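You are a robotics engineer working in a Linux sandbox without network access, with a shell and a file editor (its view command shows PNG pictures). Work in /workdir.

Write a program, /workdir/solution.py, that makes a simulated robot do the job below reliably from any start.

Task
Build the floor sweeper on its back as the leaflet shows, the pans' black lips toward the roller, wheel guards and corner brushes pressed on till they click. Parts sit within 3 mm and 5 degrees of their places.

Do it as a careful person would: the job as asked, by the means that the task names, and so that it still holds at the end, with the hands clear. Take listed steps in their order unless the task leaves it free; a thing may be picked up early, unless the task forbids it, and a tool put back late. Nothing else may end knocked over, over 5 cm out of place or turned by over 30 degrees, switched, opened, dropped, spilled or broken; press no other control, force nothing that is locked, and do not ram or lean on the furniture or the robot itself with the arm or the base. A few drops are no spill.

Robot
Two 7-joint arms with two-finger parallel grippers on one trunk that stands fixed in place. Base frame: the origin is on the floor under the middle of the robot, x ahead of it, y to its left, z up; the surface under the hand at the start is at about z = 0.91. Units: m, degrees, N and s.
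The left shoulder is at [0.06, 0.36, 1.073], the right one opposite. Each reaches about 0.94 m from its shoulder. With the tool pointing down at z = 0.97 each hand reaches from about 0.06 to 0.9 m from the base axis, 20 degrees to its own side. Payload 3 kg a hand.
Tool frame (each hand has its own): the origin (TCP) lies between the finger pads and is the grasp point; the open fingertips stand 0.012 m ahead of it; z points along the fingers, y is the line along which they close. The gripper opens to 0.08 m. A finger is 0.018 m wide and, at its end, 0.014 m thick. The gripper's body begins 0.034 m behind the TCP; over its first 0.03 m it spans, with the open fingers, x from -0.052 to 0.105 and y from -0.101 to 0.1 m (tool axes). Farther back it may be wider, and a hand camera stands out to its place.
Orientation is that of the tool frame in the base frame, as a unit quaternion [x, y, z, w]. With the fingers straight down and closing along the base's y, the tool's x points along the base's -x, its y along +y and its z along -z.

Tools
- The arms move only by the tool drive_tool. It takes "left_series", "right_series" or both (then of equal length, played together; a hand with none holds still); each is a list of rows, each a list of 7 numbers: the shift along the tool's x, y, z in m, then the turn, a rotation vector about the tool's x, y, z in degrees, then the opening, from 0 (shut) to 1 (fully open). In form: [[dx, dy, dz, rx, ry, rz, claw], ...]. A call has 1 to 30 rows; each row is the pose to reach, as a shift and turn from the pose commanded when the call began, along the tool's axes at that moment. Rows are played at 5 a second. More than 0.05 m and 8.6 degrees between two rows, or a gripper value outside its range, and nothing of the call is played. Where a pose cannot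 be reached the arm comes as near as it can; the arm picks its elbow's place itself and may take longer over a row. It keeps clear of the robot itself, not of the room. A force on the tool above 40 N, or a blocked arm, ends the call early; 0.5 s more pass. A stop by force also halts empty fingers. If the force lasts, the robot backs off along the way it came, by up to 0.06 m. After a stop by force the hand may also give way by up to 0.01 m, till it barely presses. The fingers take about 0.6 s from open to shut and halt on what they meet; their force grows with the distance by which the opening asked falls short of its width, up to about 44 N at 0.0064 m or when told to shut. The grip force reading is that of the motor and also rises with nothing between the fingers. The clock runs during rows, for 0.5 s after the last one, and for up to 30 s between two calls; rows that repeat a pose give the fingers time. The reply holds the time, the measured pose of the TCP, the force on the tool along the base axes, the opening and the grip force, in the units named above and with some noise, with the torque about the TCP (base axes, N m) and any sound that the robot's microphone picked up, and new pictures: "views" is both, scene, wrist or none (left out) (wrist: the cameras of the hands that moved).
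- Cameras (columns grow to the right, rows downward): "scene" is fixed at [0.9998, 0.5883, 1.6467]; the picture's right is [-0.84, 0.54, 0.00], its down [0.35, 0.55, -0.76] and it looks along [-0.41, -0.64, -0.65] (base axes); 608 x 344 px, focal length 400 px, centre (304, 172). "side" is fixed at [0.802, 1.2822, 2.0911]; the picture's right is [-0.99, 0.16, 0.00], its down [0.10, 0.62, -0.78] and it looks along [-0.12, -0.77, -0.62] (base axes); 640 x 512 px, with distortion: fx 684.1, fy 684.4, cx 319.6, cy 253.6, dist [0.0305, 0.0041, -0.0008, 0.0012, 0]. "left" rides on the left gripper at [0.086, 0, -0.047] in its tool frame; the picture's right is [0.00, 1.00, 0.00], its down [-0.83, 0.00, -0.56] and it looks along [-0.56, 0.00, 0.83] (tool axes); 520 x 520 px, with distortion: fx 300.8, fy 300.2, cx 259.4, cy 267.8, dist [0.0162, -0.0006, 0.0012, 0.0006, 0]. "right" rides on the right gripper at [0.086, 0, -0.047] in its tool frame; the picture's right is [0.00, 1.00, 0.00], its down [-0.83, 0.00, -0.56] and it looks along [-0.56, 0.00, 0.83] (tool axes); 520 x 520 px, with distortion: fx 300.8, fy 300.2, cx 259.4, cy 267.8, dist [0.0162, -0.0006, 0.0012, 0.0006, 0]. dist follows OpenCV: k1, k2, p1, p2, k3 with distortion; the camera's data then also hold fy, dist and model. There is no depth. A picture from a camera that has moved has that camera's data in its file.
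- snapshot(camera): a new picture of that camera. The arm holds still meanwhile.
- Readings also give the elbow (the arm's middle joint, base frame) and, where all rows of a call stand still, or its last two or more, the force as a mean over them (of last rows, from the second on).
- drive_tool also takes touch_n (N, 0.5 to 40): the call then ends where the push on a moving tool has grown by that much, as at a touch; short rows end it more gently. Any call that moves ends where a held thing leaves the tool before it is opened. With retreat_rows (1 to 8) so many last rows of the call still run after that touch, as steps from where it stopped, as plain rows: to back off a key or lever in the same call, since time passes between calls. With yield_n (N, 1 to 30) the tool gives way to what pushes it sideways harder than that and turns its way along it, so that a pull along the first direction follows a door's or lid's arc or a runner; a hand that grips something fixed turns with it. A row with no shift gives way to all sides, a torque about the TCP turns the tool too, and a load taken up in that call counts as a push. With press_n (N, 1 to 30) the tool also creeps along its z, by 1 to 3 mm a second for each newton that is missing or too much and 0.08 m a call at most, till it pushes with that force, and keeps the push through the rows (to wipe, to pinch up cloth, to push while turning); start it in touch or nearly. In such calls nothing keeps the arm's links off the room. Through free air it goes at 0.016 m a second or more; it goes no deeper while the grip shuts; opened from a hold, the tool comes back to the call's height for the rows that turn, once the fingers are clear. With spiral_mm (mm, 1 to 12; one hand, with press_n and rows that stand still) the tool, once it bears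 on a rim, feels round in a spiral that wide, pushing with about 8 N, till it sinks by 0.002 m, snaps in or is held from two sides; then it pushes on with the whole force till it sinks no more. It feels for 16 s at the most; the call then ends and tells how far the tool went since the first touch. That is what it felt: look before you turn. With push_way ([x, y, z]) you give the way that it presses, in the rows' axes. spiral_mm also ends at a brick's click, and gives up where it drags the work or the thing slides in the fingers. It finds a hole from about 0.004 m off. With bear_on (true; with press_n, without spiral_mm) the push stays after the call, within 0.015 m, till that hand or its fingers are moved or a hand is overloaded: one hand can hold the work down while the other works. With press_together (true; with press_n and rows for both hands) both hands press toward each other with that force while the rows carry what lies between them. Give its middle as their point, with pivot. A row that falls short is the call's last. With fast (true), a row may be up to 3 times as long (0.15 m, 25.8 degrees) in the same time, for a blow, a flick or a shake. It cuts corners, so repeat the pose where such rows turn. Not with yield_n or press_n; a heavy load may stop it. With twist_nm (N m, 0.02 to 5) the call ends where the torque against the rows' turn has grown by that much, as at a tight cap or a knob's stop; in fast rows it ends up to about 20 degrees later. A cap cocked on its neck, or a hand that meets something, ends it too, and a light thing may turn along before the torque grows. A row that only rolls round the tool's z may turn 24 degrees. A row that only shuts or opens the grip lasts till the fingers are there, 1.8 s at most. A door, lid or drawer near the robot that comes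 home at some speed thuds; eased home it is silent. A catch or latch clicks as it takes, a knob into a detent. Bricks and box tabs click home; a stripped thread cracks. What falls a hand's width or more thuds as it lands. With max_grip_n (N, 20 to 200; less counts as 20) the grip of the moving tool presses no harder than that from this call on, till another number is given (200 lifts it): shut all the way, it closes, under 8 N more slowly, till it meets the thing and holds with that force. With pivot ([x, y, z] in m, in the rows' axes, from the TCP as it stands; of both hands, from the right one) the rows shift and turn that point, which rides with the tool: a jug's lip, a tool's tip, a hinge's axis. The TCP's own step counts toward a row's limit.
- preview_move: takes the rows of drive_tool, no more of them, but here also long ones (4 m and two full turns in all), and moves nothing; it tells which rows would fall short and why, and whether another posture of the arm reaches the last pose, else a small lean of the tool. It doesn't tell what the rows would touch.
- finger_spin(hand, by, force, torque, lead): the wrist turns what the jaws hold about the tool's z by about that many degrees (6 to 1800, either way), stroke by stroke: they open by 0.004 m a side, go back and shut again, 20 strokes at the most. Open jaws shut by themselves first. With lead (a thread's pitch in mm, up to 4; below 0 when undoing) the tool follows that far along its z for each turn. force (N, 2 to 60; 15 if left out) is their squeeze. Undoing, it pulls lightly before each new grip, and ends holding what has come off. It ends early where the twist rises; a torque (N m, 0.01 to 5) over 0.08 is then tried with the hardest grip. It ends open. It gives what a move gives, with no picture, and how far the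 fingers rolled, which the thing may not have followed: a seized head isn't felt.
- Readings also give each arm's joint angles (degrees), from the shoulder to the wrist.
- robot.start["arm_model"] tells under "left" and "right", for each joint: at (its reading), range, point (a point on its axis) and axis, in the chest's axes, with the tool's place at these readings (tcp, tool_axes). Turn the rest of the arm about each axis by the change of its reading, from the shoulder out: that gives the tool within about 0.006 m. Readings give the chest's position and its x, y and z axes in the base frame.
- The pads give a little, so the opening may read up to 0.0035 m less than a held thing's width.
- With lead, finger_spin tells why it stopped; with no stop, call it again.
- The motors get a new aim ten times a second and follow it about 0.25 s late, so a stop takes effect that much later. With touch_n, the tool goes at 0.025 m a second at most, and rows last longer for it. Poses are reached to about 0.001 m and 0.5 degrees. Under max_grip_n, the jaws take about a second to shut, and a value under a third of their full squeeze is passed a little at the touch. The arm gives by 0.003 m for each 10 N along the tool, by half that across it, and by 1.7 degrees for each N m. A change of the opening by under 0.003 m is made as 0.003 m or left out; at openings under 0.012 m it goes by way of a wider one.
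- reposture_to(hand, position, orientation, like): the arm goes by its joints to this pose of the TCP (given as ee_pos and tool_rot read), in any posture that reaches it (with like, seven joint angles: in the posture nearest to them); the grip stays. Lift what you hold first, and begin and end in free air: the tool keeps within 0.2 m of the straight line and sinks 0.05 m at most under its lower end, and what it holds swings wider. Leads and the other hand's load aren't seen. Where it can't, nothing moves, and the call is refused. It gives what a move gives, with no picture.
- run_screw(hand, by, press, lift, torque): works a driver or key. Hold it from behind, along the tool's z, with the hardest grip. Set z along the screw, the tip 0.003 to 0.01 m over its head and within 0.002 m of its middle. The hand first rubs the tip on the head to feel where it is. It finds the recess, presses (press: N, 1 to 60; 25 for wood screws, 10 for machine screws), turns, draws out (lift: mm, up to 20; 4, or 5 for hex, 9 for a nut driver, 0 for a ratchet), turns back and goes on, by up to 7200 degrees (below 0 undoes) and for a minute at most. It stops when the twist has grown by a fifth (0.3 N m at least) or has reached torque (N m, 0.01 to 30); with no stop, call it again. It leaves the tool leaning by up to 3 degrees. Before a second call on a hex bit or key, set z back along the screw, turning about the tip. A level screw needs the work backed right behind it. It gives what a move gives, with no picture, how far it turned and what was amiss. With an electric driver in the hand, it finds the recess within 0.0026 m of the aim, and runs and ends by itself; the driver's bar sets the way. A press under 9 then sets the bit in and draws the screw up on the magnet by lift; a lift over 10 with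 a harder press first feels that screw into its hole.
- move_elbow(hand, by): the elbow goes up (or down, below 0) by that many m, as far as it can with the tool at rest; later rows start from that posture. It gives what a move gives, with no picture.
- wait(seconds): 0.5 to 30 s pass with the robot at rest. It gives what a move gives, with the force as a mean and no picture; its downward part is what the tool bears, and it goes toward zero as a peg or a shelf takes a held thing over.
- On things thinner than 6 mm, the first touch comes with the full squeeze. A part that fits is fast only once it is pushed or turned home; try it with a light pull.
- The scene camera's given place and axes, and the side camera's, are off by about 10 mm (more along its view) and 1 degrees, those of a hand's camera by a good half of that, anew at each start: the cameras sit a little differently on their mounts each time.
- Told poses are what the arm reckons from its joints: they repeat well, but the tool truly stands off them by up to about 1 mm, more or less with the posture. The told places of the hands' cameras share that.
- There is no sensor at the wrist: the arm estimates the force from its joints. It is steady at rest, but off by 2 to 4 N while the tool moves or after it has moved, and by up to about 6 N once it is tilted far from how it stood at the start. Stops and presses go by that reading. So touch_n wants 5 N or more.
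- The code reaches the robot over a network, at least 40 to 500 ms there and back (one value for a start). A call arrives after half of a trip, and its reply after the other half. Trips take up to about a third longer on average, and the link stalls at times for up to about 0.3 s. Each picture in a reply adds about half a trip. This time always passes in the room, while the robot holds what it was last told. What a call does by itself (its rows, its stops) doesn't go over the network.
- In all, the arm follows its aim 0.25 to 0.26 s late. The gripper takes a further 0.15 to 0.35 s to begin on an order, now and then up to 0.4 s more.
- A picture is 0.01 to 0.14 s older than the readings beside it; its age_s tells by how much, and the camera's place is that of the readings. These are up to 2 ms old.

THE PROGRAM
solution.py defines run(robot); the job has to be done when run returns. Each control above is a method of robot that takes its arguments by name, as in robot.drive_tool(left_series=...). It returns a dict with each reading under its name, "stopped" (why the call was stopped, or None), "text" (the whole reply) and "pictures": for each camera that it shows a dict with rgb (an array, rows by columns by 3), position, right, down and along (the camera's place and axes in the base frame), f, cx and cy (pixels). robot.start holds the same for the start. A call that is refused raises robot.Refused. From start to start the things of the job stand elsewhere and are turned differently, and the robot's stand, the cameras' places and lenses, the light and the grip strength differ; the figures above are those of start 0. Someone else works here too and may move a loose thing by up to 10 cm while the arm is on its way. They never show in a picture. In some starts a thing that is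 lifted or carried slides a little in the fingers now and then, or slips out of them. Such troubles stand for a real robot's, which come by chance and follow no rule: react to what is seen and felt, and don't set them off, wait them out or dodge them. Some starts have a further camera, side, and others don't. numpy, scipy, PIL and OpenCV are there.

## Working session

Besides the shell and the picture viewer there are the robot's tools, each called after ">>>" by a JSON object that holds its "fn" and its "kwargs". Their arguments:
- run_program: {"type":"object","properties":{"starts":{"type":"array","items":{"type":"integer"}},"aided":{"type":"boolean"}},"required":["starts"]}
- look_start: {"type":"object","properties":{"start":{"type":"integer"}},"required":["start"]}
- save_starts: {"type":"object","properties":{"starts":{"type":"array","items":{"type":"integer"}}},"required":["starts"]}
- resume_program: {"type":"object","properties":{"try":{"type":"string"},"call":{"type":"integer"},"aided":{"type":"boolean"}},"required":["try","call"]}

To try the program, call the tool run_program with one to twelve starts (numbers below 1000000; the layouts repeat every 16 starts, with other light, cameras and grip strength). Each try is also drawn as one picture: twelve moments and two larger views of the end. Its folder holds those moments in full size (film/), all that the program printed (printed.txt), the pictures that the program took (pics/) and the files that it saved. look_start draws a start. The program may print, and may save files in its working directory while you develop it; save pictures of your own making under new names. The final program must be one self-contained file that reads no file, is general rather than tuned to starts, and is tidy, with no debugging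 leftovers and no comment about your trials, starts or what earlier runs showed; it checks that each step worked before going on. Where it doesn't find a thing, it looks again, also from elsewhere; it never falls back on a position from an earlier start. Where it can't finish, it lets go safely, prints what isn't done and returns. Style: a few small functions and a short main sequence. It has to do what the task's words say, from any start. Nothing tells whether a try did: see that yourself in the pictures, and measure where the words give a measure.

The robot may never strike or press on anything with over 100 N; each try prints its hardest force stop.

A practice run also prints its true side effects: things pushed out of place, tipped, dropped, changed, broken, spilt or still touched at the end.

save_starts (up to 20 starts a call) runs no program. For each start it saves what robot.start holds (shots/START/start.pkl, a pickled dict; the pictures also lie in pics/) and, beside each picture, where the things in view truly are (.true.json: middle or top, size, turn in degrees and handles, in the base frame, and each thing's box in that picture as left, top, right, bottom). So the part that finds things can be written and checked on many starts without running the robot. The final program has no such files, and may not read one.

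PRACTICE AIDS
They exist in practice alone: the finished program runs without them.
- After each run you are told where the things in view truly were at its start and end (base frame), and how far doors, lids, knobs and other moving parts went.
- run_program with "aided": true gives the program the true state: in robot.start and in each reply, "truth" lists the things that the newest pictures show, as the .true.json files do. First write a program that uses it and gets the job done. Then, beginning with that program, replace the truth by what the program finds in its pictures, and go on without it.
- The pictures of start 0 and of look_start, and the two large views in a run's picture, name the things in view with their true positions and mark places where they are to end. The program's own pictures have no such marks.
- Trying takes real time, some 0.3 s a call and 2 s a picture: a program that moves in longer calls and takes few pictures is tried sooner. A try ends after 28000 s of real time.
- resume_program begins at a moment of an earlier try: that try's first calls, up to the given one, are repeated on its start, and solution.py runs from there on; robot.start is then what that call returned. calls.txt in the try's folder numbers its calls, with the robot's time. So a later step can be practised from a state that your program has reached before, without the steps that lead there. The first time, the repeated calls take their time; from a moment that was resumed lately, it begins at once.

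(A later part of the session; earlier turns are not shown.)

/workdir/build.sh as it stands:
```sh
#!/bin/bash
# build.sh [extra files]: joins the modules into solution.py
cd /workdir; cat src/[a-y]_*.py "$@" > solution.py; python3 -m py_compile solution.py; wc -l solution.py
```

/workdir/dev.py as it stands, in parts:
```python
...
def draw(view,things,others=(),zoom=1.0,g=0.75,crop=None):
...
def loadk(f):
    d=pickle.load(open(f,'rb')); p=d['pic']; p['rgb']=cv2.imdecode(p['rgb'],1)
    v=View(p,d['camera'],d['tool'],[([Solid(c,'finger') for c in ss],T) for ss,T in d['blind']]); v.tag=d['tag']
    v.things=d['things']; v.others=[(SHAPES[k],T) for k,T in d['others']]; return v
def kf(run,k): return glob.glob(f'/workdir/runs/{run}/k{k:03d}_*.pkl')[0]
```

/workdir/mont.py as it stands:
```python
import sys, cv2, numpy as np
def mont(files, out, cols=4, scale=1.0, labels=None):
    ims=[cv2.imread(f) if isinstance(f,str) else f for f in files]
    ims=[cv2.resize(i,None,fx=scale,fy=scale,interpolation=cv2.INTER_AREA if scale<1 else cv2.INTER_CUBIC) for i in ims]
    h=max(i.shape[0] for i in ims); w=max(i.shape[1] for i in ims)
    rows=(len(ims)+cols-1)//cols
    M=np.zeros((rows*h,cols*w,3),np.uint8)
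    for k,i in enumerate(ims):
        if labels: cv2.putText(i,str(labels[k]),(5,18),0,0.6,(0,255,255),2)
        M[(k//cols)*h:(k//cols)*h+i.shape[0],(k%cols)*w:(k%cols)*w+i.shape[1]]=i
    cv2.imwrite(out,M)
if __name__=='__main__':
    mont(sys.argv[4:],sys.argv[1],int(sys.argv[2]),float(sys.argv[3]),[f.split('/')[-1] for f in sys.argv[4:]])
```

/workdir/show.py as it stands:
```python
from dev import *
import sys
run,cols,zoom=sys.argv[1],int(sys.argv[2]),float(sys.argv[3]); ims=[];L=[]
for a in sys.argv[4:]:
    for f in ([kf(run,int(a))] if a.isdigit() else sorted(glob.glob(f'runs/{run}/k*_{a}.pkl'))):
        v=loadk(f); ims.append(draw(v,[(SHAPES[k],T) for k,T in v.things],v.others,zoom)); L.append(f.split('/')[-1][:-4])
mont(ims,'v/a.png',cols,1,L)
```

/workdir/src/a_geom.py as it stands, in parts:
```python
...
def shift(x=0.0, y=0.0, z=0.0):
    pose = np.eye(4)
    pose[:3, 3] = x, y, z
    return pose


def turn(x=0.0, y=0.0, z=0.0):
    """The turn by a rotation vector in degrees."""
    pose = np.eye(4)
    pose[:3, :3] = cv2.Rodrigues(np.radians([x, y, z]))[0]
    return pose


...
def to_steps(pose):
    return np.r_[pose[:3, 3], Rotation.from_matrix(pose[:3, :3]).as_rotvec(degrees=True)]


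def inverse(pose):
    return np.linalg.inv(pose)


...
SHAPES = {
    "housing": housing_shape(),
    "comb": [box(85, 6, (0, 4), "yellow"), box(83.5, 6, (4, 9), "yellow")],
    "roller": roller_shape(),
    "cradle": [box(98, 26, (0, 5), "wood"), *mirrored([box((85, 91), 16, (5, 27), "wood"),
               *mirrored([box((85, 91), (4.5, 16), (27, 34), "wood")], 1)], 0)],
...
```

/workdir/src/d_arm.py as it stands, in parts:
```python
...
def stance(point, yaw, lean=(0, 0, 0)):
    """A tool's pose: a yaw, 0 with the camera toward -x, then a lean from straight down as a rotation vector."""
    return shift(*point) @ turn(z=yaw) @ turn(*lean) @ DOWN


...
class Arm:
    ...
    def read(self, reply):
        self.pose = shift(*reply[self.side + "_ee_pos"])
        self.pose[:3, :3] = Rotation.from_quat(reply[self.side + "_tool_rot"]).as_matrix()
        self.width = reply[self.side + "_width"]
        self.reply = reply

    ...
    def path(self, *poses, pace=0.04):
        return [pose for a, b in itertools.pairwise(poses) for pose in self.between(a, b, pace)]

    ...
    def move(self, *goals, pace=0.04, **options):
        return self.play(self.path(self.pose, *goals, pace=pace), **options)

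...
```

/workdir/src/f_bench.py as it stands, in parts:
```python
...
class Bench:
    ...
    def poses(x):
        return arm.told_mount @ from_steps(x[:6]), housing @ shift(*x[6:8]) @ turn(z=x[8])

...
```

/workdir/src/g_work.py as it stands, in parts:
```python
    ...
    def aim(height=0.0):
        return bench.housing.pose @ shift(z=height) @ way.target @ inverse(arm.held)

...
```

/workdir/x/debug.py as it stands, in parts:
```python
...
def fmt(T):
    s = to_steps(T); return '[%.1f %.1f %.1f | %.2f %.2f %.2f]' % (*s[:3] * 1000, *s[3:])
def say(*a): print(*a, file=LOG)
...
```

View /workdir/runs/010_start4/film.png

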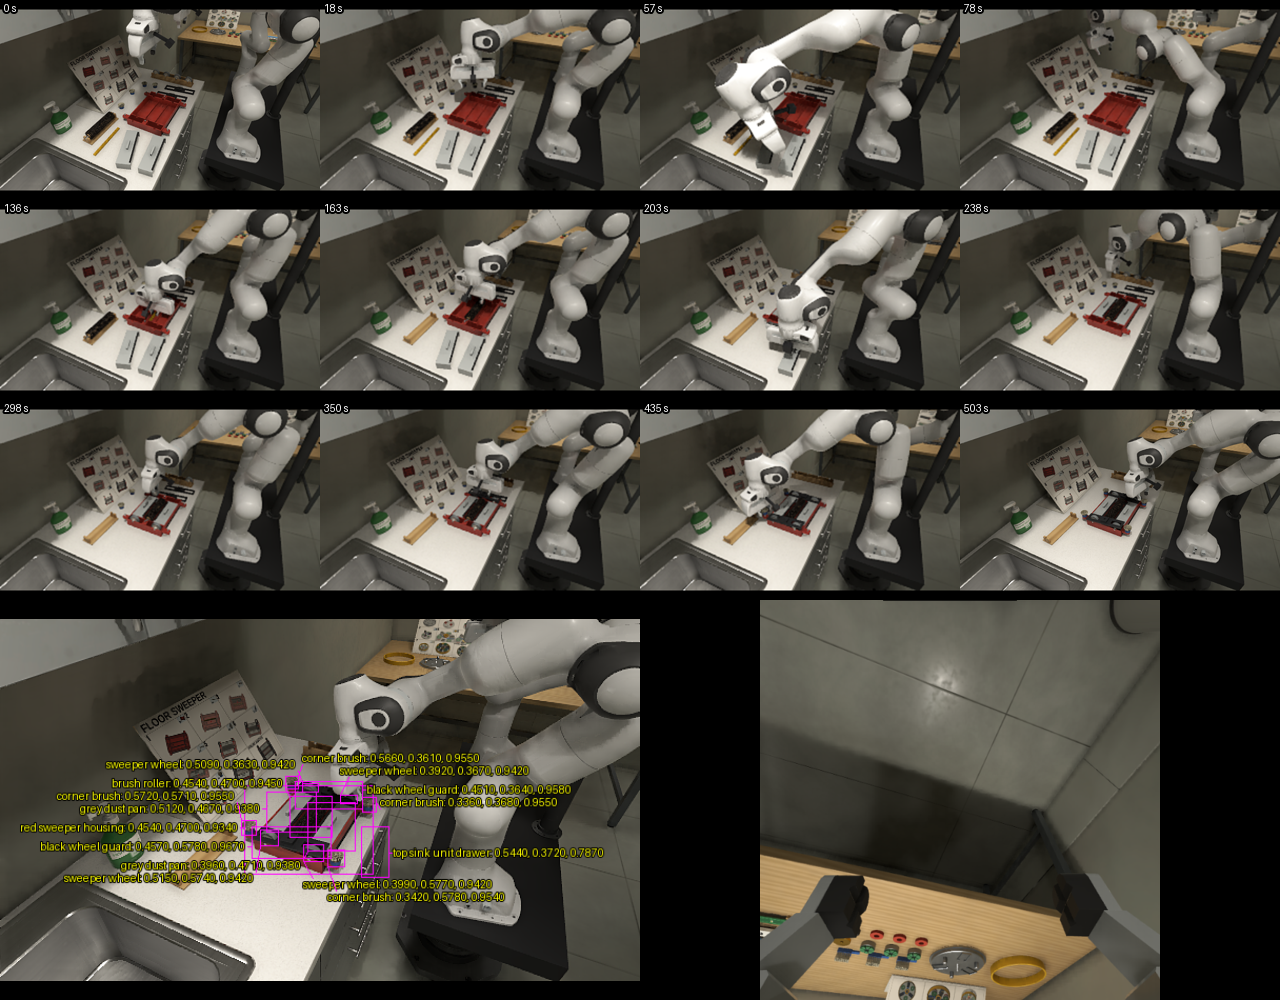

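```bash
cd /workdir && cut -c1-900 runs/010_start4/log.txt | sed -n '81,200p' | sed 's/(left hand): the force on the tool changed.*got//' | grep -v '^\(left_joint\|right_\|chest\|left_elbow\|left_tool\|left_ee\|left_torque\)' | cut -c1-400
```

```text
   k65 place housing 0.65 n122 [0.77 0.58 0.53 0.64] [-1.2 -1.3 0.1 | -0.01 -0.05 0.67]
down stopped in row 9  [0.2 -0.3 0.2 | -0.11 0.08 0.13] [-0.3 -0.2 -0.2 | 0.11 0.08 -0.13] [-0.1, 0.9, 1.6] [-0.19, 0.09, -0.2]
   k66 after housing 0.79 n211 [0.73 0.82 0.81 0.73] [0.9 0.9 0.1 | 0.12 0.09 -0.61]
   k67 after wheel 0.54 n68 [0.46 0.56 0.56 0.37] [-0.1 0.3 0.3 | 0.99 -0.00 0.36]
plan guard left 0.8579 [0.0 0.0 0.0 | 0.00 0.00 0.00] [0.0 0.0 19.0 | 0.00 180.00 0.00] [105.5 0.0 40.0 | 0.00 0.00 0.00]
   k68 pick guard 0.99 n193 [0.99 1.   0.99 1.  ] [0.3 -0.6 0.6 | -0.02 0.15 0.10]
gripped guard 0.0316 36.6 [0.2 -0.5 0.1 | -0.04 0.32 -0.19] [-1.1, 0.8, 0.4]
   k69 held guard 0.69 n121 [0.74 0.79 0.66 0.75] [0.5 0.0 0.4 | 0.10 -0.15 0.07]
   k70 held guard 0.54 n116 [0.42 0.89 0.55 0.44] [0.2 0.1 -0.1 | 0.04 -0.02 0.08]
   k71 place housing 0.77 n41 [0.88 0.47 0.88 0.78] [-1.1 0.4 -0.1 | -0.01 0.06 0.18]
down stopped in row 6  [-0.1 0.5 -9.4 | -0.11 -0.13 0.02] [0.1 0.6 9.4 | 0.11 -0.13 -0.02] [-1.1, 1.5, 0.3] [-0.35, 0.01, -0.11]
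pressed [0.1 1.1 9.3 | 0.27 0.03 -0.19] clock: 357.3
left_contact_force: [-7.2, 0.3, 24.3]
left_mean force: [-7.08, 0.49, 22.76]
left_width: 0.0316
left_grip_force: 36.9
left joints allow a turn about the tool's z of: [160.0, -220.0]
   k72 after housing 0.74 n78 [0.71 0.71 0.87 0.72] [0.8 0.0 -0.4 | -0.09 0.25 -0.10]
   k73 after guard 0.74 n147 [0.85 0.62 0.81 0.9 ] [0.7 0.2 1.8 | -0.07 0.15 -0.04]
plan guard left 1.5691 [0.0 0.0 0.0 | 0.00 0.00 0.00] [0.0 0.0 19.0 | 0.00 180.00 0.00] [-105.5 0.0 40.0 | 0.00 0.00 0.00]
   k74 pick guard 0.99 n177 [0.99 0.98 0.99 0.97] [0.1 -0.5 0.5 | 0.03 0.23 0.23]
gripped guard 0.0314 37.4 [-0.1 -0.4 -0.7 | 0.17 0.18 -0.09] [-1.2, 0.7, 0.5]
   k75 held guard 0.80 n126 [0.9  0.56 0.75 0.86] [0.6 0.1 -0.4 | 0.13 -0.17 0.18]
   k76 held guard 0.48 n114 [0.59 0.42 0.47 0.66] [3.2 0.1 0.1 | -0.05 4.59 0.04]
   k77 place housing 0.53 n144 [0.58 0.77 0.54 0.68] [0.4 0.8 -0.1 | -0.01 -0.30 0.02]
down stopped in row 3  [-1.1 -0.1 -14.6 | 0.12 -0.03 0.27] [0.0 -0.1 14.6 | -0.10 -0.03 -0.28] [-1.3, 1.5, -0.6] [-0.1, 0.01, -0.08]
pressed [0.2 2.1 10.9 | -0.28 0.13 0.20] clock: 384.1
left_contact_force: [2.1, -0.5, 23.7]
left_mean force: [0.88, -1.03, 21.3]
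left_width: 0.0314
left_grip_force: 37.1
left joints allow a turn about the tool's z of: [90.0, -240.0]
   k78 after housing 0.67 n156 [0.65 0.71 0.63 0.56] [0.3 0.3 0.3 | -0.01 0.27 0.32]
   k79 after guard 0.47 n123 [0.46 0.52 0.51 0.5 ] [3.7 0.2 -1.9 | 0.53 2.32 1.46]
plan brush left 0.5468 [0.0 0.0 0.0 | 0.00 0.00 135.00] [0.0 0.0 13.5 | 0.00 180.00 0.00] [105.0 115.0 33.0 | 0.00 0.00 75.00]
   k80 pick brush 0.41 n62 [0.34 0.44 0.48 0.38] [-0.2 -1.4 -0.0 | 0.01 0.01 -0.00]
gripped brush 0.0322 36.6 [-0.7 -0.3 0.2 | 0.24 0.29 -0.04] [-1.4, 2.3, -0.4]
   k81 held brush 0.60 n47 [0.66 0.42 0.7  0.58] [1.9 0.2 0.1 | -0.01 -1.87 0.00]
   k82 held brush 0.67 n45 [0.78 0.4  0.85 0.68] [0.3 0.2 -0.1 | 0.01 -0.71 0.00]
   k83 place housing 0.71 n40 [0.56 0.94 0.9  0.76] [-0.6 -0.5 0.0 | 0.02 -0.02 -0.40]
down stopped in row 7  [-0.0 -0.5 -7.4 | 0.06 0.18 0.09] [0.3 -0.5 7.4 | -0.07 0.18 -0.09] [-0.8, 1.8, 1.0] [-0.1, 0.08, -0.28]
pressed [1.2 -0.4 -3.3 | -0.00 -0.27 -0.21] clock: 413.4
left_contact_force: [-3.3, 0.4, 18.4]
left_mean force: [-3.41, 0.29, 15.21]
left_width: 0.03
left_grip_force: 36.8
left joints allow a turn about the tool's z of: [190.0, -130.0]
   k84 after housing 0.80 n20 [0.57 1.   0.94 0.97] [-0.9 -0.5 -0.0 | -0.00 0.00 -0.01]
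   k85 after brush 0.43 n53 [0.48 0.42 0.38 0.56] [0.5 -0.6 -1.3 | -2.00 1.03 0.00]
plan brush left 0.531 [0.0 0.0 0.0 | 0.00 0.00 -30.00] [0.0 0.0 13.5 | -180.00 0.00 0.00] [-105.0 115.0 33.0 | -0.00 -0.00 -105.00]
   k86 pick brush 0.61 n63 [0.63 0.59 0.74 0.8 ] [0.9 -2.2 -0.0 | 0.01 0.01 -0.00]
gripped brush 0.0328 37.1 [-0.6 -0.3 -1.0 | -0.28 -0.16 -0.16] [-0.3, 0.8, 0.2]
   k87 held brush 0.55 n50 [0.64 0.39 0.63 0.47] [-2.0 -0.3 -1.0 | 0.01 1.52 -0.00]
   k88 held brush 0.55 n50 [0.64 0.39 0.7  0.6 ] [-0.3 -0.1 -0.2 | -0.04 1.38 0.00]
   k89 place housing 0.64 n42 [0.52 0.84 0.79 0.66] [0.8 0.4 0.0 | 0.00 0.01 -0.10]
down stopped in row 9  [0.1 0.3 -0.1 | 0.16 -0.16 -0.12] [0.1 -0.3 0.1 | 0.16 0.16 0.13] [-1.5, 2.3, 1.7] [-0.18, 0.02, -0.14]
pressed [-0.2 -0.3 -4.3 | 0.24 0.40 0.02] clock: 442.6
left_contact_force: [-4.8, -0.8, 20.0]
left_mean force: [-4.67, -0.44, 17.52]
left_width: 0.0297
left_grip_force: 37.1
```

```bash
cd /workdir && cut -c1-900 runs/010_start4/log.txt | sed -n '200,300p' | sed 's/(left hand): the force on the tool changed.*got//' | grep -v '^\(left_joint\|right_\|chest\|left_elbow\|left_tool\|left_ee\|left_torque\|left \)' | cut -c1-300; ls runs/010_start4 | grep -v '^k' ; grep -n -i -c 'click' runs/010_start4/calls.txt runs/010_start4/log.txt; sed -n '225,250p' runs/010_start4/calls.txt | cut -c1-250; python3 show.py 010_start4 3 1 69 70 71 75 76 77
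```

```text
   k90 after housing 0.70 n27 [0.4  1.   0.91 0.46] [-0.8 0.5 0.0 | -0.00 -0.00 0.36]
   k91 after brush 0.50 n62 [0.59 0.37 0.45 0.48] [-0.2 1.0 0.9 | 2.32 2.57 -0.01]
plan brush left 1.2626 [0.0 0.0 0.0 | 0.00 0.00 30.00] [0.0 0.0 13.5 | -180.00 0.00 0.00] [-105.0 -115.0 33.0 | -0.00 -0.00 -90.00]
   k92 pick brush 0.48 n63 [0.51 0.49 0.51 0.75] [1.3 0.9 0.0 | -0.01 0.01 -0.00]
gripped brush 0.0325 37.2 [-0.2 0.3 -0.4 | -0.09 -0.13 -0.31] [0.0, 1.5, 0.4]
   k93 held brush 0.62 n50 [0.63 0.52 0.76 0.72] [-1.5 -0.3 -0.2 | 0.02 2.21 0.00]
   k94 held brush 0.57 n46 [0.71 0.41 0.56 0.77] [-1.0 -0.1 -0.2 | 0.04 1.97 0.00]
   k95 place housing 0.60 n74 [0.43 0.67 0.55 0.48] [-0.5 1.6 0.0 | 0.06 -0.01 0.17]
down stopped in row 9  [0.0 -0.1 -1.0 | -0.01 0.24 0.10] [0.0 0.1 1.0 | -0.00 -0.24 -0.10] [-0.4, 1.8, 2.3] [-0.14, 0.3, 0.01]
pressed [-0.4 -0.4 -9.5 | -0.01 0.33 -0.10] clock: 471.8
left_contact_force: [-1.9, 0.7, 18.0]
left_mean force: [-2.47, 1.12, 14.59]
left_width: 0.0255
left_grip_force: 36.6
heard: snap
   k96 after housing 0.37 n54 [0.2  0.42 0.53 0.11] [-1.2 -0.8 -0.0 | 0.03 -0.00 1.05]
   k97 after brush 0.41 n63 [0.45 0.41 0.35 0.64] [-0.2 -1.2 0.3 | -0.09 -0.49 -0.00]
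plan brush left 1.6698 [0.0 0.0 0.0 | 0.00 0.00 -15.00] [0.0 0.0 14.9 | -179.32 0.00 -15.69] [105.0 -115.0 33.0 | -0.00 -0.00 -105.00]
   k98 pick brush 0.49 n47 [0.46 0.48 0.5  0.24] [-1.2 -0.5 -0.0 | 0.02 0.01 -0.00]
gripped brush 0.033 37.3 [0.9 0.1 0.9 | 0.18 -0.14 0.04] [-0.4, 2.2, 0.5]
   k99 held brush 0.56 n48 [0.63 0.37 0.7  0.38] [-1.5 -0.2 0.4 | 0.04 3.01 0.00]
   k100 held brush 0.50 n48 [0.55 0.39 0.47 0.42] [-0.5 -0.2 -0.5 | 0.07 1.13 0.00]
   k101 place housing 0.61 n69 [0.54 0.6  0.42 0.59] [2.2 -0.2 0.0 | 0.02 -0.00 -1.58]
down stopped in row 6  [1.8 0.1 -7.4 | -0.20 0.07 0.11] [-0.1 -0.2 7.6 | -0.16 -0.07 -0.15] [-0.7, 1.1, 0.7] [-0.1, -0.03, -0.14]
pressed [-1.0 -0.3 -8.6 | -0.41 0.15 0.65] clock: 499.8
left_contact_force: [-4.5, 3.1, 18.0]
left_mean force: [-2.8, 3.09, 12.38]
left_width: 0.026
left_grip_force: 37.5
   k102 after housing 0.50 n45 [0.37 0.59 0.63 0.39] [0.7 -0.0 0.0 | -0.00 -0.01 -0.94]
   k103 after brush 0.43 n38 [0.56 0.34 0.49 0.73] [-1.4 1.4 -2.0 | -0.79 -1.81 -0.00]
calls.txt
film
film.png
log.txt
pics
printed.txt
solution.py
runs/010_start4/calls.txt:0
runs/010_start4/log.txt:0
225 354.3 s drive_tool
226 357.3 s drive_tool
227 359.6 s drive_tool
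228 361.0 s drive_tool
229 361.1 s snapshot
230 363.3 s drive_tool
231 363.4 s snapshot
232 364.4 s drive_tool
233 367.4 s drive_tool
234 368.2 s drive_tool
235 369.0 s drive_tool
236 369.9 s drive_tool
237 371.1 s drive_tool
238 373.1 s drive_tool
239 373.2 s snapshot
240 376.1 s drive_tool
241 376.2 s snapshot
242 377.5 s drive_tool
243 378.3 s drive_tool
244 379.1 s drive_tool
245 379.9 s drive_tool
246 381.1 s drive_tool
247 384.1 s drive_tool
248 386.3 s drive_tool
249 387.7 s drive_tool
250 387.8 s snapshot
```

View /workdir/v/a.png

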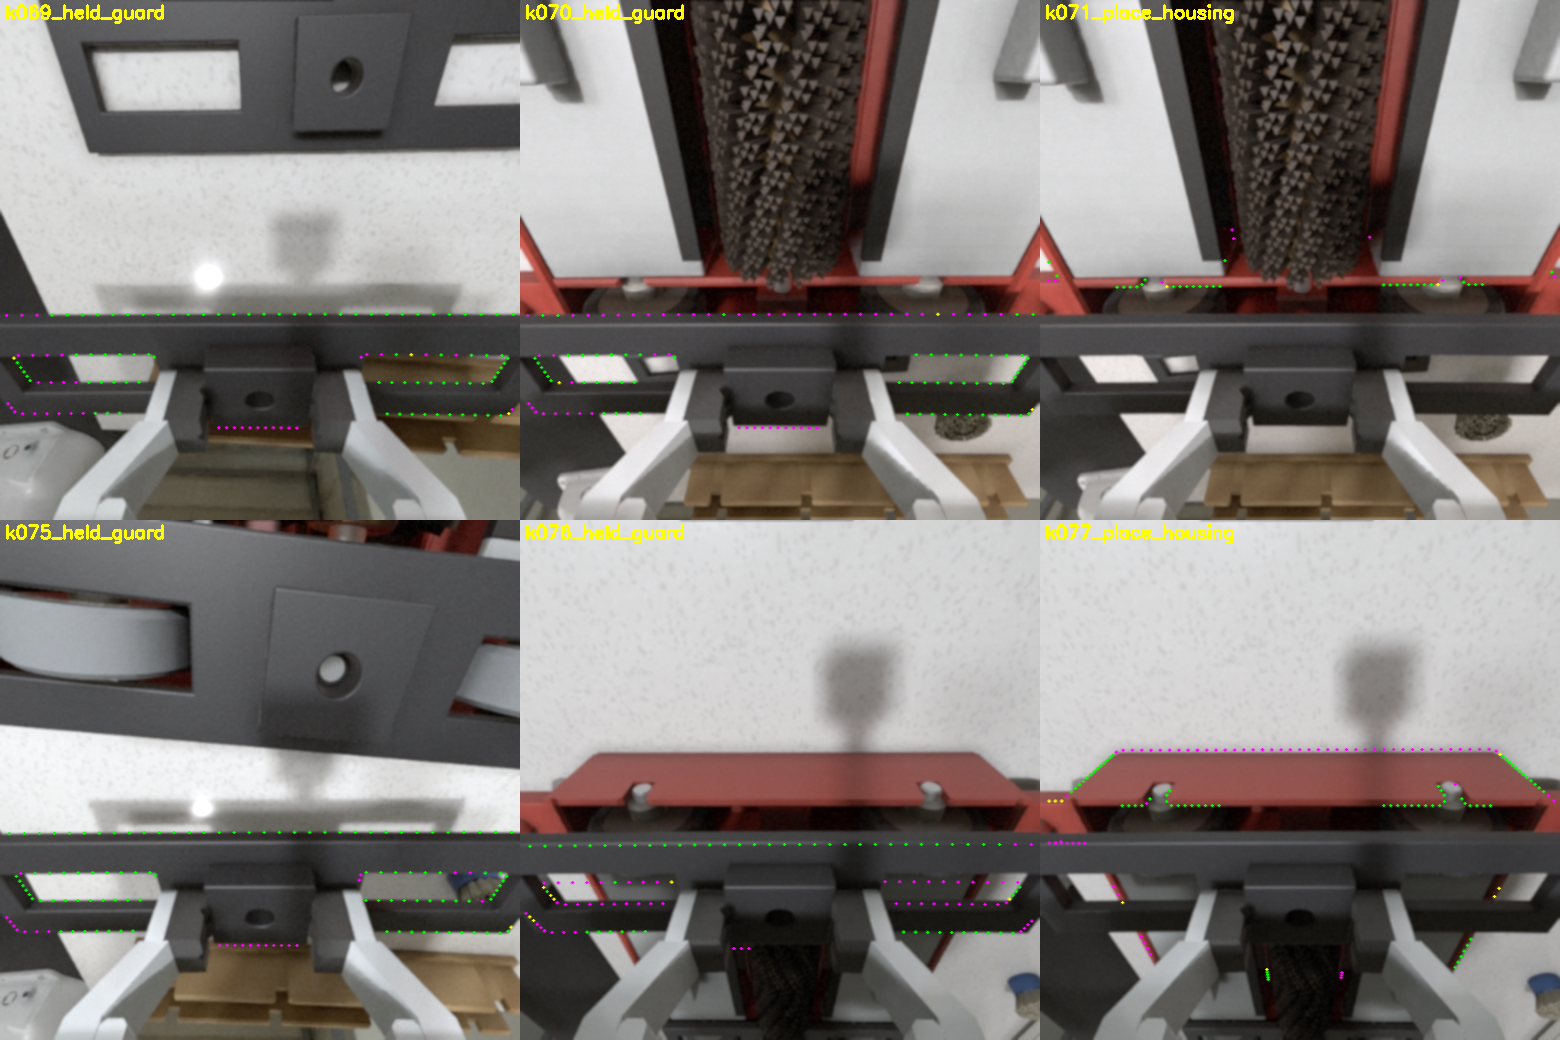

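```bash
cd /workdir && python3 show.py 010_start4 3 1 26 27 31 47 48 52
```

```text
(no output)
```

View /workdir/v/a.png

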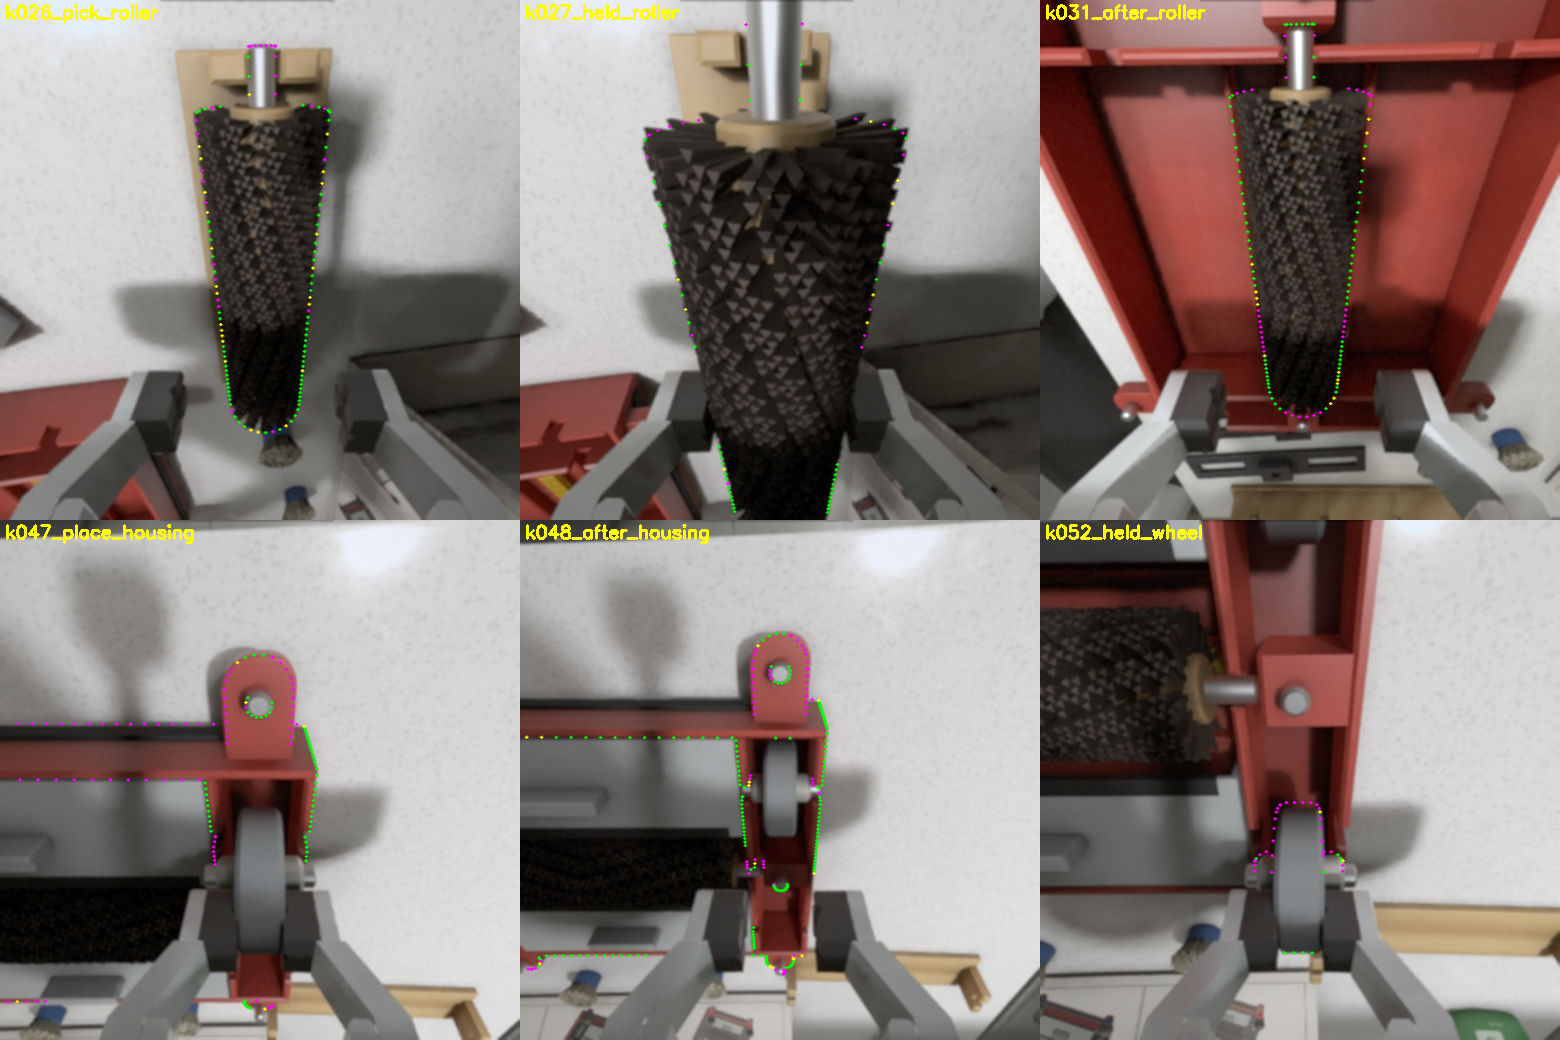

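```bash
cd /workdir && cat > zoom.py <<'EOF'
from dev import *
import sys
# zoom.py RUN cols zoom size  k[:cx,cy] ...
run,cols,zoom,size=sys.argv[1],int(sys.argv[2]),float(sys.argv[3]),int(sys.argv[4]); ims=[];L=[]
for a in sys.argv[5:]:
    k,*c=a.split(':'); f=kf(run,int(k)); v=loadk(f)
    im=draw(v,[(SHAPES[k],T) for k,T in v.things],v.others,zoom,crop=None if c else size)
    if c:
        x,y=(int(int(q)*zoom) for q in c[0].split(',')); x,y=(int(np.clip(q,size//2,im.shape[0]-size//2)) for q in (x,y)); im=np.ascontiguousarray(im[y-size//2:y+size//2,x-size//2:x+size//2])
    ims.append(im); L.append(f.split('/')[-1][:-4])
mont(ims,'v/a.png',cols,1,L)
EOF
python3 zoom.py 010_start4 3 3 520 44 45 47:260,190 86 81 83:260,330
```

```text
(no output)
```

View /workdir/v/a.png

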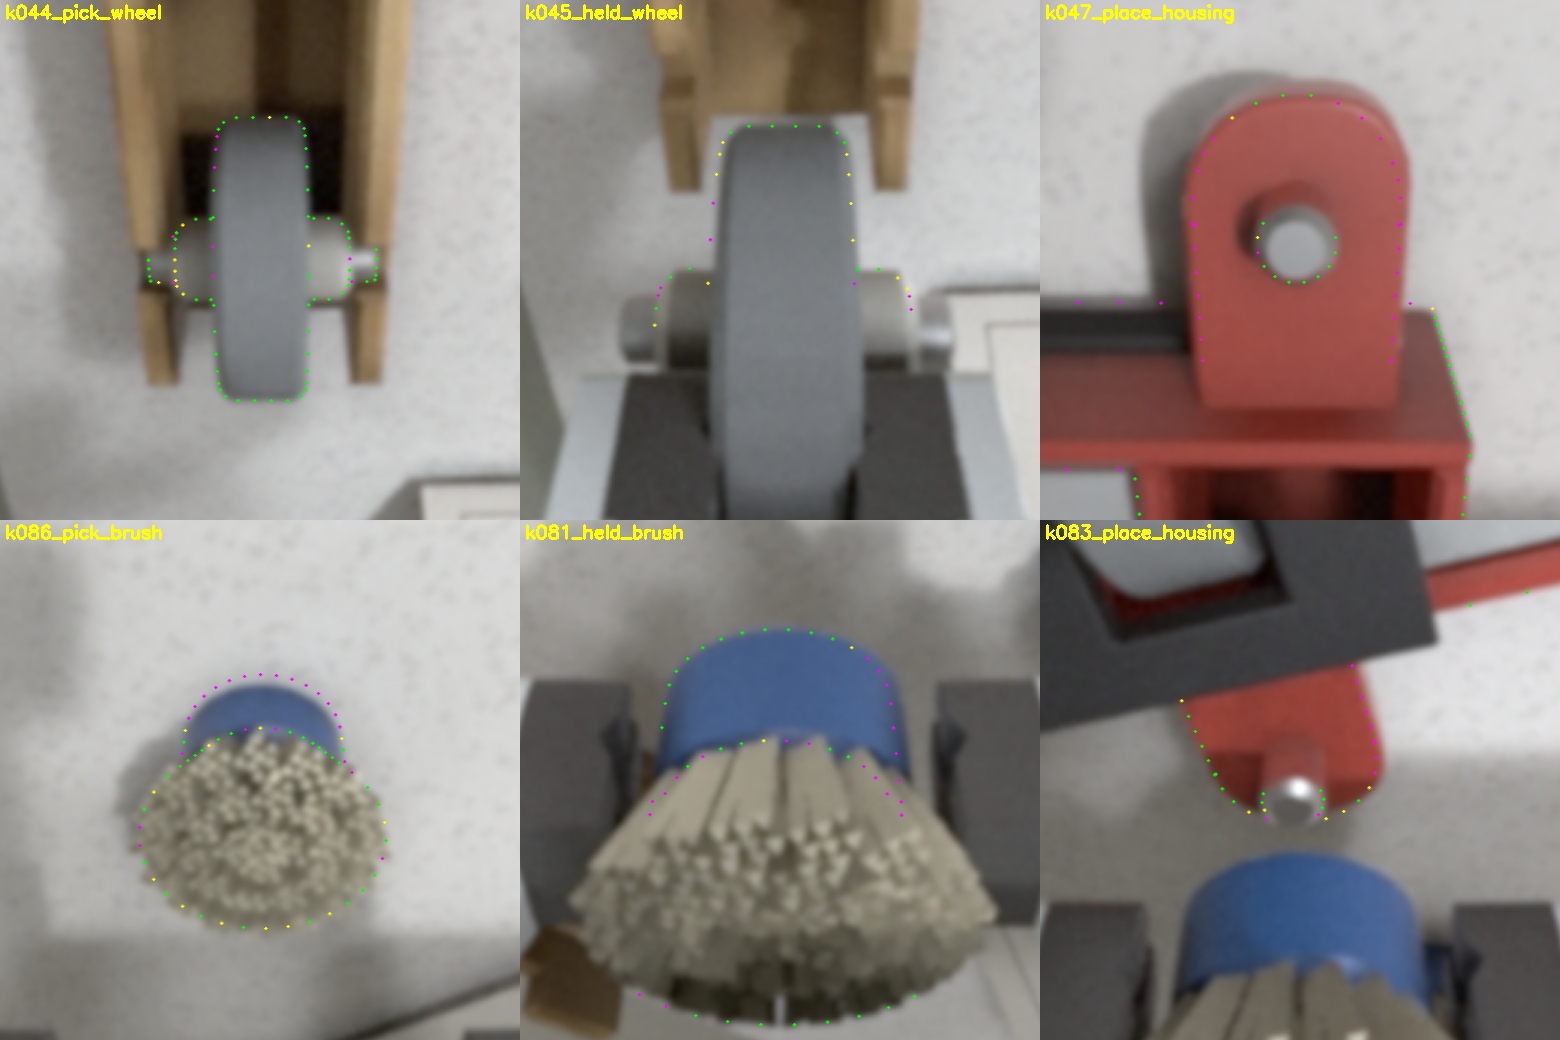

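```bash
cd /workdir && cat > x/prec.py <<'EOF'

def run(robot):
    arm = Arm(robot, "left"); print(sorted(robot.start.keys()))
    P = stance((0.45, 0.45, 1.10), 0)
    def e(T): return fmt(inverse(T) @ arm.pose)
    def rows(r, **o): arm.read(robot.drive_tool(left_series=[[*x, 1.0] for x in r], **o))
    for trial in range(2):
        arm.move(shift(0.05, 0.03, 0.03) @ P @ turn(z=30 - 60 * trial)); arm.move(P); say("arrive", e(P))
        for k in range(2): rows([[0] * 6] * 3); say(" still", e(P))
        for k in range(5):
            rows([to_steps(inverse(arm.pose) @ P).tolist()] * (1 + 2 * trial)); say(" corr", e(P))
        Q = P
        for k in range(4):
            rows([[0, 0, 0.002 * (j + 1), 0, 0, 0] for j in range(3)], touch_n=6); Q = Q @ shift(z=0.006); say(" down", e(Q), arm.reply["left_contact_force"])
        for k in range(3):
            rows([[0, 0, 0.001 * (j + 1), 0, 0, 0] for j in range(6)]); Q = Q @ shift(z=0.006); say(" slow", e(Q), arm.reply["left_contact_force"])
        for k in range(6):
            rows([[0.0004, 0, 0, 0, 0, 0]]); say(" side", e(Q))
    print(sorted(arm.reply.keys()))
EOF
./build.sh x/debug.py x/prec.py
```

```text
1113 solution.py
```

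>>> {"fn": "run_program", "kwargs": {"starts": [4]}}

```text
start 4: the program ran to its end; ended at 51 s after 44 calls; force stops 0; side effects: none; picture: runs/011_start4/film.png
truly, at the start (base frame, m): red sweeper housing middle [0.454, 0.468, 0.934], turned -92.0 degrees; yellow comb middle [0.576, 0.715, 0.914], turned -92.0 degrees; brush roller middle [0.645, 0.667, 0.94], turned -94.0 degrees; grey dust pan middle [0.353, 0.706, 0.934], turned -84.0 degrees; grey dust pan middle [0.459, 0.721, 0.934], turned -72.0 degrees; sweeper wheel middle [0.385, 0.129, 0.942], turned -92.0 degrees; sweeper wheel middle [0.461, 0.127, 0.942], turned -92.0 degrees; sweeper wheel middle [0.537, 0.124, 0.942], turned -92.0 degrees; sweeper wheel middle [0.613, 0.122, 0.942], turned -92.0 degrees; black wheel guard middle [0.436, 0.293, 0.917], turned -86.0 degrees; black wheel guard middle [0.415, 0.21, 0.917], turned -86.0 degrees; corner brush middle [0.567, 0.24, 0.922], turned 85.0 degrees; corner brush middle [0.633, 0.256, 0.922], turned 136.0 degrees; corner brush middle [0.662, 0.359, 0.922], turned 171.0 degrees; corner brush middle [0.647, 0.495, 0.922], turned -40.0 degrees; wheel rack middle [0.5, 0.125, 0.928], turned -92.0 degrees
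truly, at the end (base frame, m): red sweeper housing middle [0.454, 0.468, 0.934], turned -92.0 degrees; yellow comb middle [0.576, 0.715, 0.914], turned -92.0 degrees; brush roller middle [0.645, 0.667, 0.94], turned -94.0 degrees; grey dust pan middle [0.353, 0.706, 0.934], turned -84.0 degrees; grey dust pan middle [0.459, 0.721, 0.934], turned -72.0 degrees; sweeper wheel middle [0.385, 0.129, 0.942], turned -92.0 degrees; sweeper wheel middle [0.461, 0.127, 0.942], turned -92.0 degrees; sweeper wheel middle [0.537, 0.124, 0.942], turned -92.0 degrees; sweeper wheel middle [0.613, 0.122, 0.942], turned -92.0 degrees; black wheel guard middle [0.436, 0.293, 0.917], turned -86.0 degrees; black wheel guard middle [0.415, 0.21, 0.917], turned -86.0 degrees; corner brush middle [0.567, 0.24, 0.922], turned 85.0 degrees; corner brush middle [0.633, 0.256, 0.922], turned 136.0 degrees; corner brush middle [0.662, 0.359, 0.922], turned 171.0 degrees; corner brush middle [0.647, 0.495, 0.922], turned -40.0 degrees; top sink unit drawer middle [0.544, 0.372, 0.787], slid to 0.0 (shut 0.0, open 0.475)
truly, parts that move: top sink unit drawer slides from 0 (shut) to 475 (open) mm: 0 at the start, 0 to 0 on the way, 0 at the end
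['arm_model', 'chest axes', 'chest position', 'clock', 'left_contact_force', 'left_ee_pos', 'left_elbow', 'left_grip_force', 'left_joint angles', 'left_tool_rot', 'left_torque', 'left_width', 'pictures', 'right_contact_force', 'right_ee_pos', 'right_elbow', 'right_grip_force', 'right_joint angles', 'right_tool_rot', 'right_torque', 'right_width', 'stopped', 'text']
['chest axes', 'chest position', 'clock', "left joints allow a turn about the tool's z of", 'left_contact_force', 'left_ee_pos', 'left_elbow', 'left_grip_force', 'left_joint angles', 'left_tool_rot', 'left_torque', 'left_width', 'pictures', 'right_contact_force', 'right_ee_pos', 'right_elbow', 'right_grip_force', 'right_joint angles', 'right_tool_rot', 'right_torque', 'right_width', 'stopped', 'text']
```

```bash
cd /workdir && cat runs/011_start4/log.txt
```

```text
arrive [0.9 1.1 0.2 | 0.11 -0.34 -0.23]
 still [0.8 1.1 0.1 | 0.23 -0.34 -0.00]
 still [0.8 1.1 0.1 | 0.23 -0.34 -0.00]
 corr [0.1 -0.6 0.2 | -0.34 0.00 0.00]
 corr [-0.7 0.1 0.3 | 0.46 0.23 -0.00]
 corr [-0.1 -0.1 -0.8 | -0.34 -0.11 0.00]
 corr [-0.1 -0.1 -0.8 | -0.34 -0.11 0.00]
 corr [0.8 -0.1 0.7 | 0.34 0.23 -0.00]
 down [0.7 -0.3 1.0 | 0.34 0.23 -0.00] [-0.4, 1.9, 1.7]
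 down [0.7 -0.1 1.3 | 0.34 0.23 -0.00] [-1.8, 2.2, 0.8]
 down [0.7 -0.1 0.9 | 0.34 0.23 -0.00] [-0.8, 1.8, 0.4]
 down [0.7 -0.3 1.1 | 0.34 0.23 -0.00] [0.1, 0.3, 1.3]
 slow [0.6 -0.1 0.7 | 0.34 0.23 -0.00] [0.1, 1.1, 0.7]
 slow [0.7 -0.1 1.1 | 0.34 0.23 -0.00] [-0.5, 2.1, 0.5]
 slow [0.4 -0.2 0.9 | 0.34 0.23 -0.00] [-0.7, 1.4, 0.9]
 side [0.4 -0.1 0.7 | 0.34 0.23 -0.00]
 side [1.4 -0.4 0.8 | 0.34 0.23 -0.00]
 side [1.4 -0.3 0.8 | 0.34 0.23 -0.00]
 side [2.3 0.1 1.0 | 0.34 0.23 -0.00]
 side [2.1 -0.2 1.0 | 0.34 0.23 -0.00]
 side [3.0 -0.9 0.9 | 0.34 0.23 -0.00]
arrive [-0.2 0.9 -0.1 | 0.00 -0.23 0.11]
 still [-0.2 0.5 -0.2 | 0.11 -0.23 -0.11]
 still [-0.2 0.5 -0.2 | 0.11 -0.23 -0.11]
 corr [-0.2 0.5 -0.2 | 0.11 -0.23 -0.11]
 corr [-0.1 -0.6 -0.2 | -0.46 0.11 0.34]
 corr [0.2 -0.3 1.0 | 0.34 0.34 -0.11]
 corr [0.3 -0.4 -0.2 | 0.11 -0.23 -0.11]
 corr [-0.2 1.1 -0.2 | -0.34 0.11 -0.11]
 down [-0.4 0.9 -0.9 | -0.34 0.11 -0.11] [-0.8, 3.5, 0.2]
 down [-0.5 0.8 -0.5 | -0.34 0.11 -0.11] [-1.2, 2.7, 0.3]
 down [-0.5 0.9 0.2 | -0.34 0.11 -0.11] [-1.7, 2.2, 0.8]
 down [-0.5 0.8 -0.7 | -0.34 0.11 -0.11] [-0.9, 1.5, 1.1]
 slow [-0.2 0.6 -0.3 | -0.34 0.11 -0.11] [-0.5, 0.8, 0.8]
 slow [-0.3 0.6 -0.3 | -0.34 0.11 -0.11] [-0.2, 2.1, 1.4]
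 slow [-0.3 0.4 -0.8 | -0.34 0.11 -0.11] [0.0, 1.2, 1.4]
 side [-0.3 0.4 -0.9 | -0.34 0.11 -0.11]
 side [0.8 1.3 -0.8 | -0.34 0.11 -0.11]
 side [0.8 1.2 -0.8 | -0.34 0.11 -0.11]
 side [0.8 1.2 -0.8 | -0.34 0.11 -0.11]
 side [2.0 0.6 -1.0 | -0.34 0.00 -0.11]
 side [1.9 0.7 -0.9 | -0.34 0.11 -0.11]
```

```bash
cd /workdir && cat start0/pics/000_left.json | head -c 600; cat > x/prec.py <<'EOF'

def run(robot):
    arm = Arm(robot, "left"); aim = [arm.pose.copy()]
    def go(poses, **o):
        for s in range(0, len(poses), 22):
            ps = poses[s:s + 22]
            arm.read(robot.drive_tool(left_series=[[*to_steps(inverse(aim[0]) @ p).tolist(), 1.0] for p in ps], **o)); aim[0] = ps[-1]
    def e(T): return fmt(inverse(T) @ arm.pose)
    for P in (stance((0.45, 0.45, 1.10), 0), stance((0.6, 0.6, 1.08), 70, (0, -15, 0))):
      for trial in range(2):
        go(arm.path(aim[0], shift(0.05 - 0.1 * trial, 0.03, 0.03) @ P @ turn(z=30 - 60 * trial), P)); say("arrive", e(P))
        for n, step in ((3, 0.002), (3, 0.002), (1, 0.006), (1, 0.006), (2, 0.004), (6, 0.001)):
            go([aim[0] @ shift(z=step * (j + 1)) for j in range(n)], touch_n=6); say(" down", n, step, e(aim[0]))
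        for d in ((0, 0, -0.004), (0, 0, -0.004), (0.004, 0, 0), (-0.004, 0, 0), (0, 0.004, 0), (0, -0.004, 0)):
            go([aim[0] @ shift(*d), aim[0]]); say(" detour", d, e(aim[0]))
EOF
./build.sh x/debug.py x/prec.py
```

```text
{"position": [0.4987, 0.1083, 1.2894], "right": [-0.0019, 1.0, 0.0015], "down": [0.8269, 0.0007, 0.5624], "along": [0.5624, 0.0023, -0.8269], "f": 300.8, "cx": 259.4, "cy": 267.8, "fy": 300.2, "dist": [0.0162, -0.0006, 0.0012, 0.0006, 0], "model": "radial", "age_s": 0.083}1109 solution.py
```

>>> {"fn": "run_program", "kwargs": {"starts": [4]}}

```text
start 4: the program ran to its end; ended at 63 s after 52 calls; force stops 0; side effects: none; picture: runs/012_start4/film.png
truly, at the start (base frame, m): red sweeper housing middle [0.454, 0.468, 0.934], turned -92.0 degrees; yellow comb middle [0.576, 0.715, 0.914], turned -92.0 degrees; brush roller middle [0.645, 0.667, 0.94], turned -94.0 degrees; grey dust pan middle [0.353, 0.706, 0.934], turned -84.0 degrees; grey dust pan middle [0.459, 0.721, 0.934], turned -72.0 degrees; sweeper wheel middle [0.385, 0.129, 0.942], turned -92.0 degrees; sweeper wheel middle [0.461, 0.127, 0.942], turned -92.0 degrees; sweeper wheel middle [0.537, 0.124, 0.942], turned -92.0 degrees; sweeper wheel middle [0.613, 0.122, 0.942], turned -92.0 degrees; black wheel guard middle [0.436, 0.293, 0.917], turned -86.0 degrees; black wheel guard middle [0.415, 0.21, 0.917], turned -86.0 degrees; corner brush middle [0.567, 0.24, 0.922], turned 85.0 degrees; corner brush middle [0.633, 0.256, 0.922], turned 136.0 degrees; corner brush middle [0.662, 0.359, 0.922], turned 171.0 degrees; corner brush middle [0.647, 0.495, 0.922], turned -40.0 degrees; wheel rack middle [0.5, 0.125, 0.928], turned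 -92.0 degrees
truly, at the end (base frame, m): red sweeper housing middle [0.454, 0.468, 0.934], turned -92.0 degrees; yellow comb middle [0.576, 0.715, 0.914], turned -92.0 degrees; brush roller middle [0.645, 0.667, 0.94], turned -94.0 degrees; grey dust pan middle [0.353, 0.706, 0.934], turned -84.0 degrees; grey dust pan middle [0.459, 0.721, 0.934], turned -72.0 degrees; sweeper wheel middle [0.385, 0.129, 0.942], turned -92.0 degrees; sweeper wheel middle [0.461, 0.127, 0.942], turned -92.0 degrees; sweeper wheel middle [0.537, 0.124, 0.942], turned -92.0 degrees; sweeper wheel middle [0.613, 0.122, 0.942], turned -92.0 degrees; black wheel guard middle [0.436, 0.293, 0.917], turned -86.0 degrees; black wheel guard middle [0.415, 0.21, 0.917], turned -86.0 degrees; corner brush middle [0.567, 0.24, 0.922], turned 85.0 degrees; corner brush middle [0.633, 0.256, 0.922], turned 136.0 degrees; corner brush middle [0.662, 0.359, 0.922], turned 171.0 degrees; corner brush middle [0.647, 0.495, 0.922], turned -40.0 degrees; roller rest middle [0.645, 0.667, 0.927], turned -94.0 degrees
truly, parts that move: top sink unit drawer slides from 0 (shut) to 475 (open) mm: 0 at the start, 0 to 0 on the way, 0 at the end
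```

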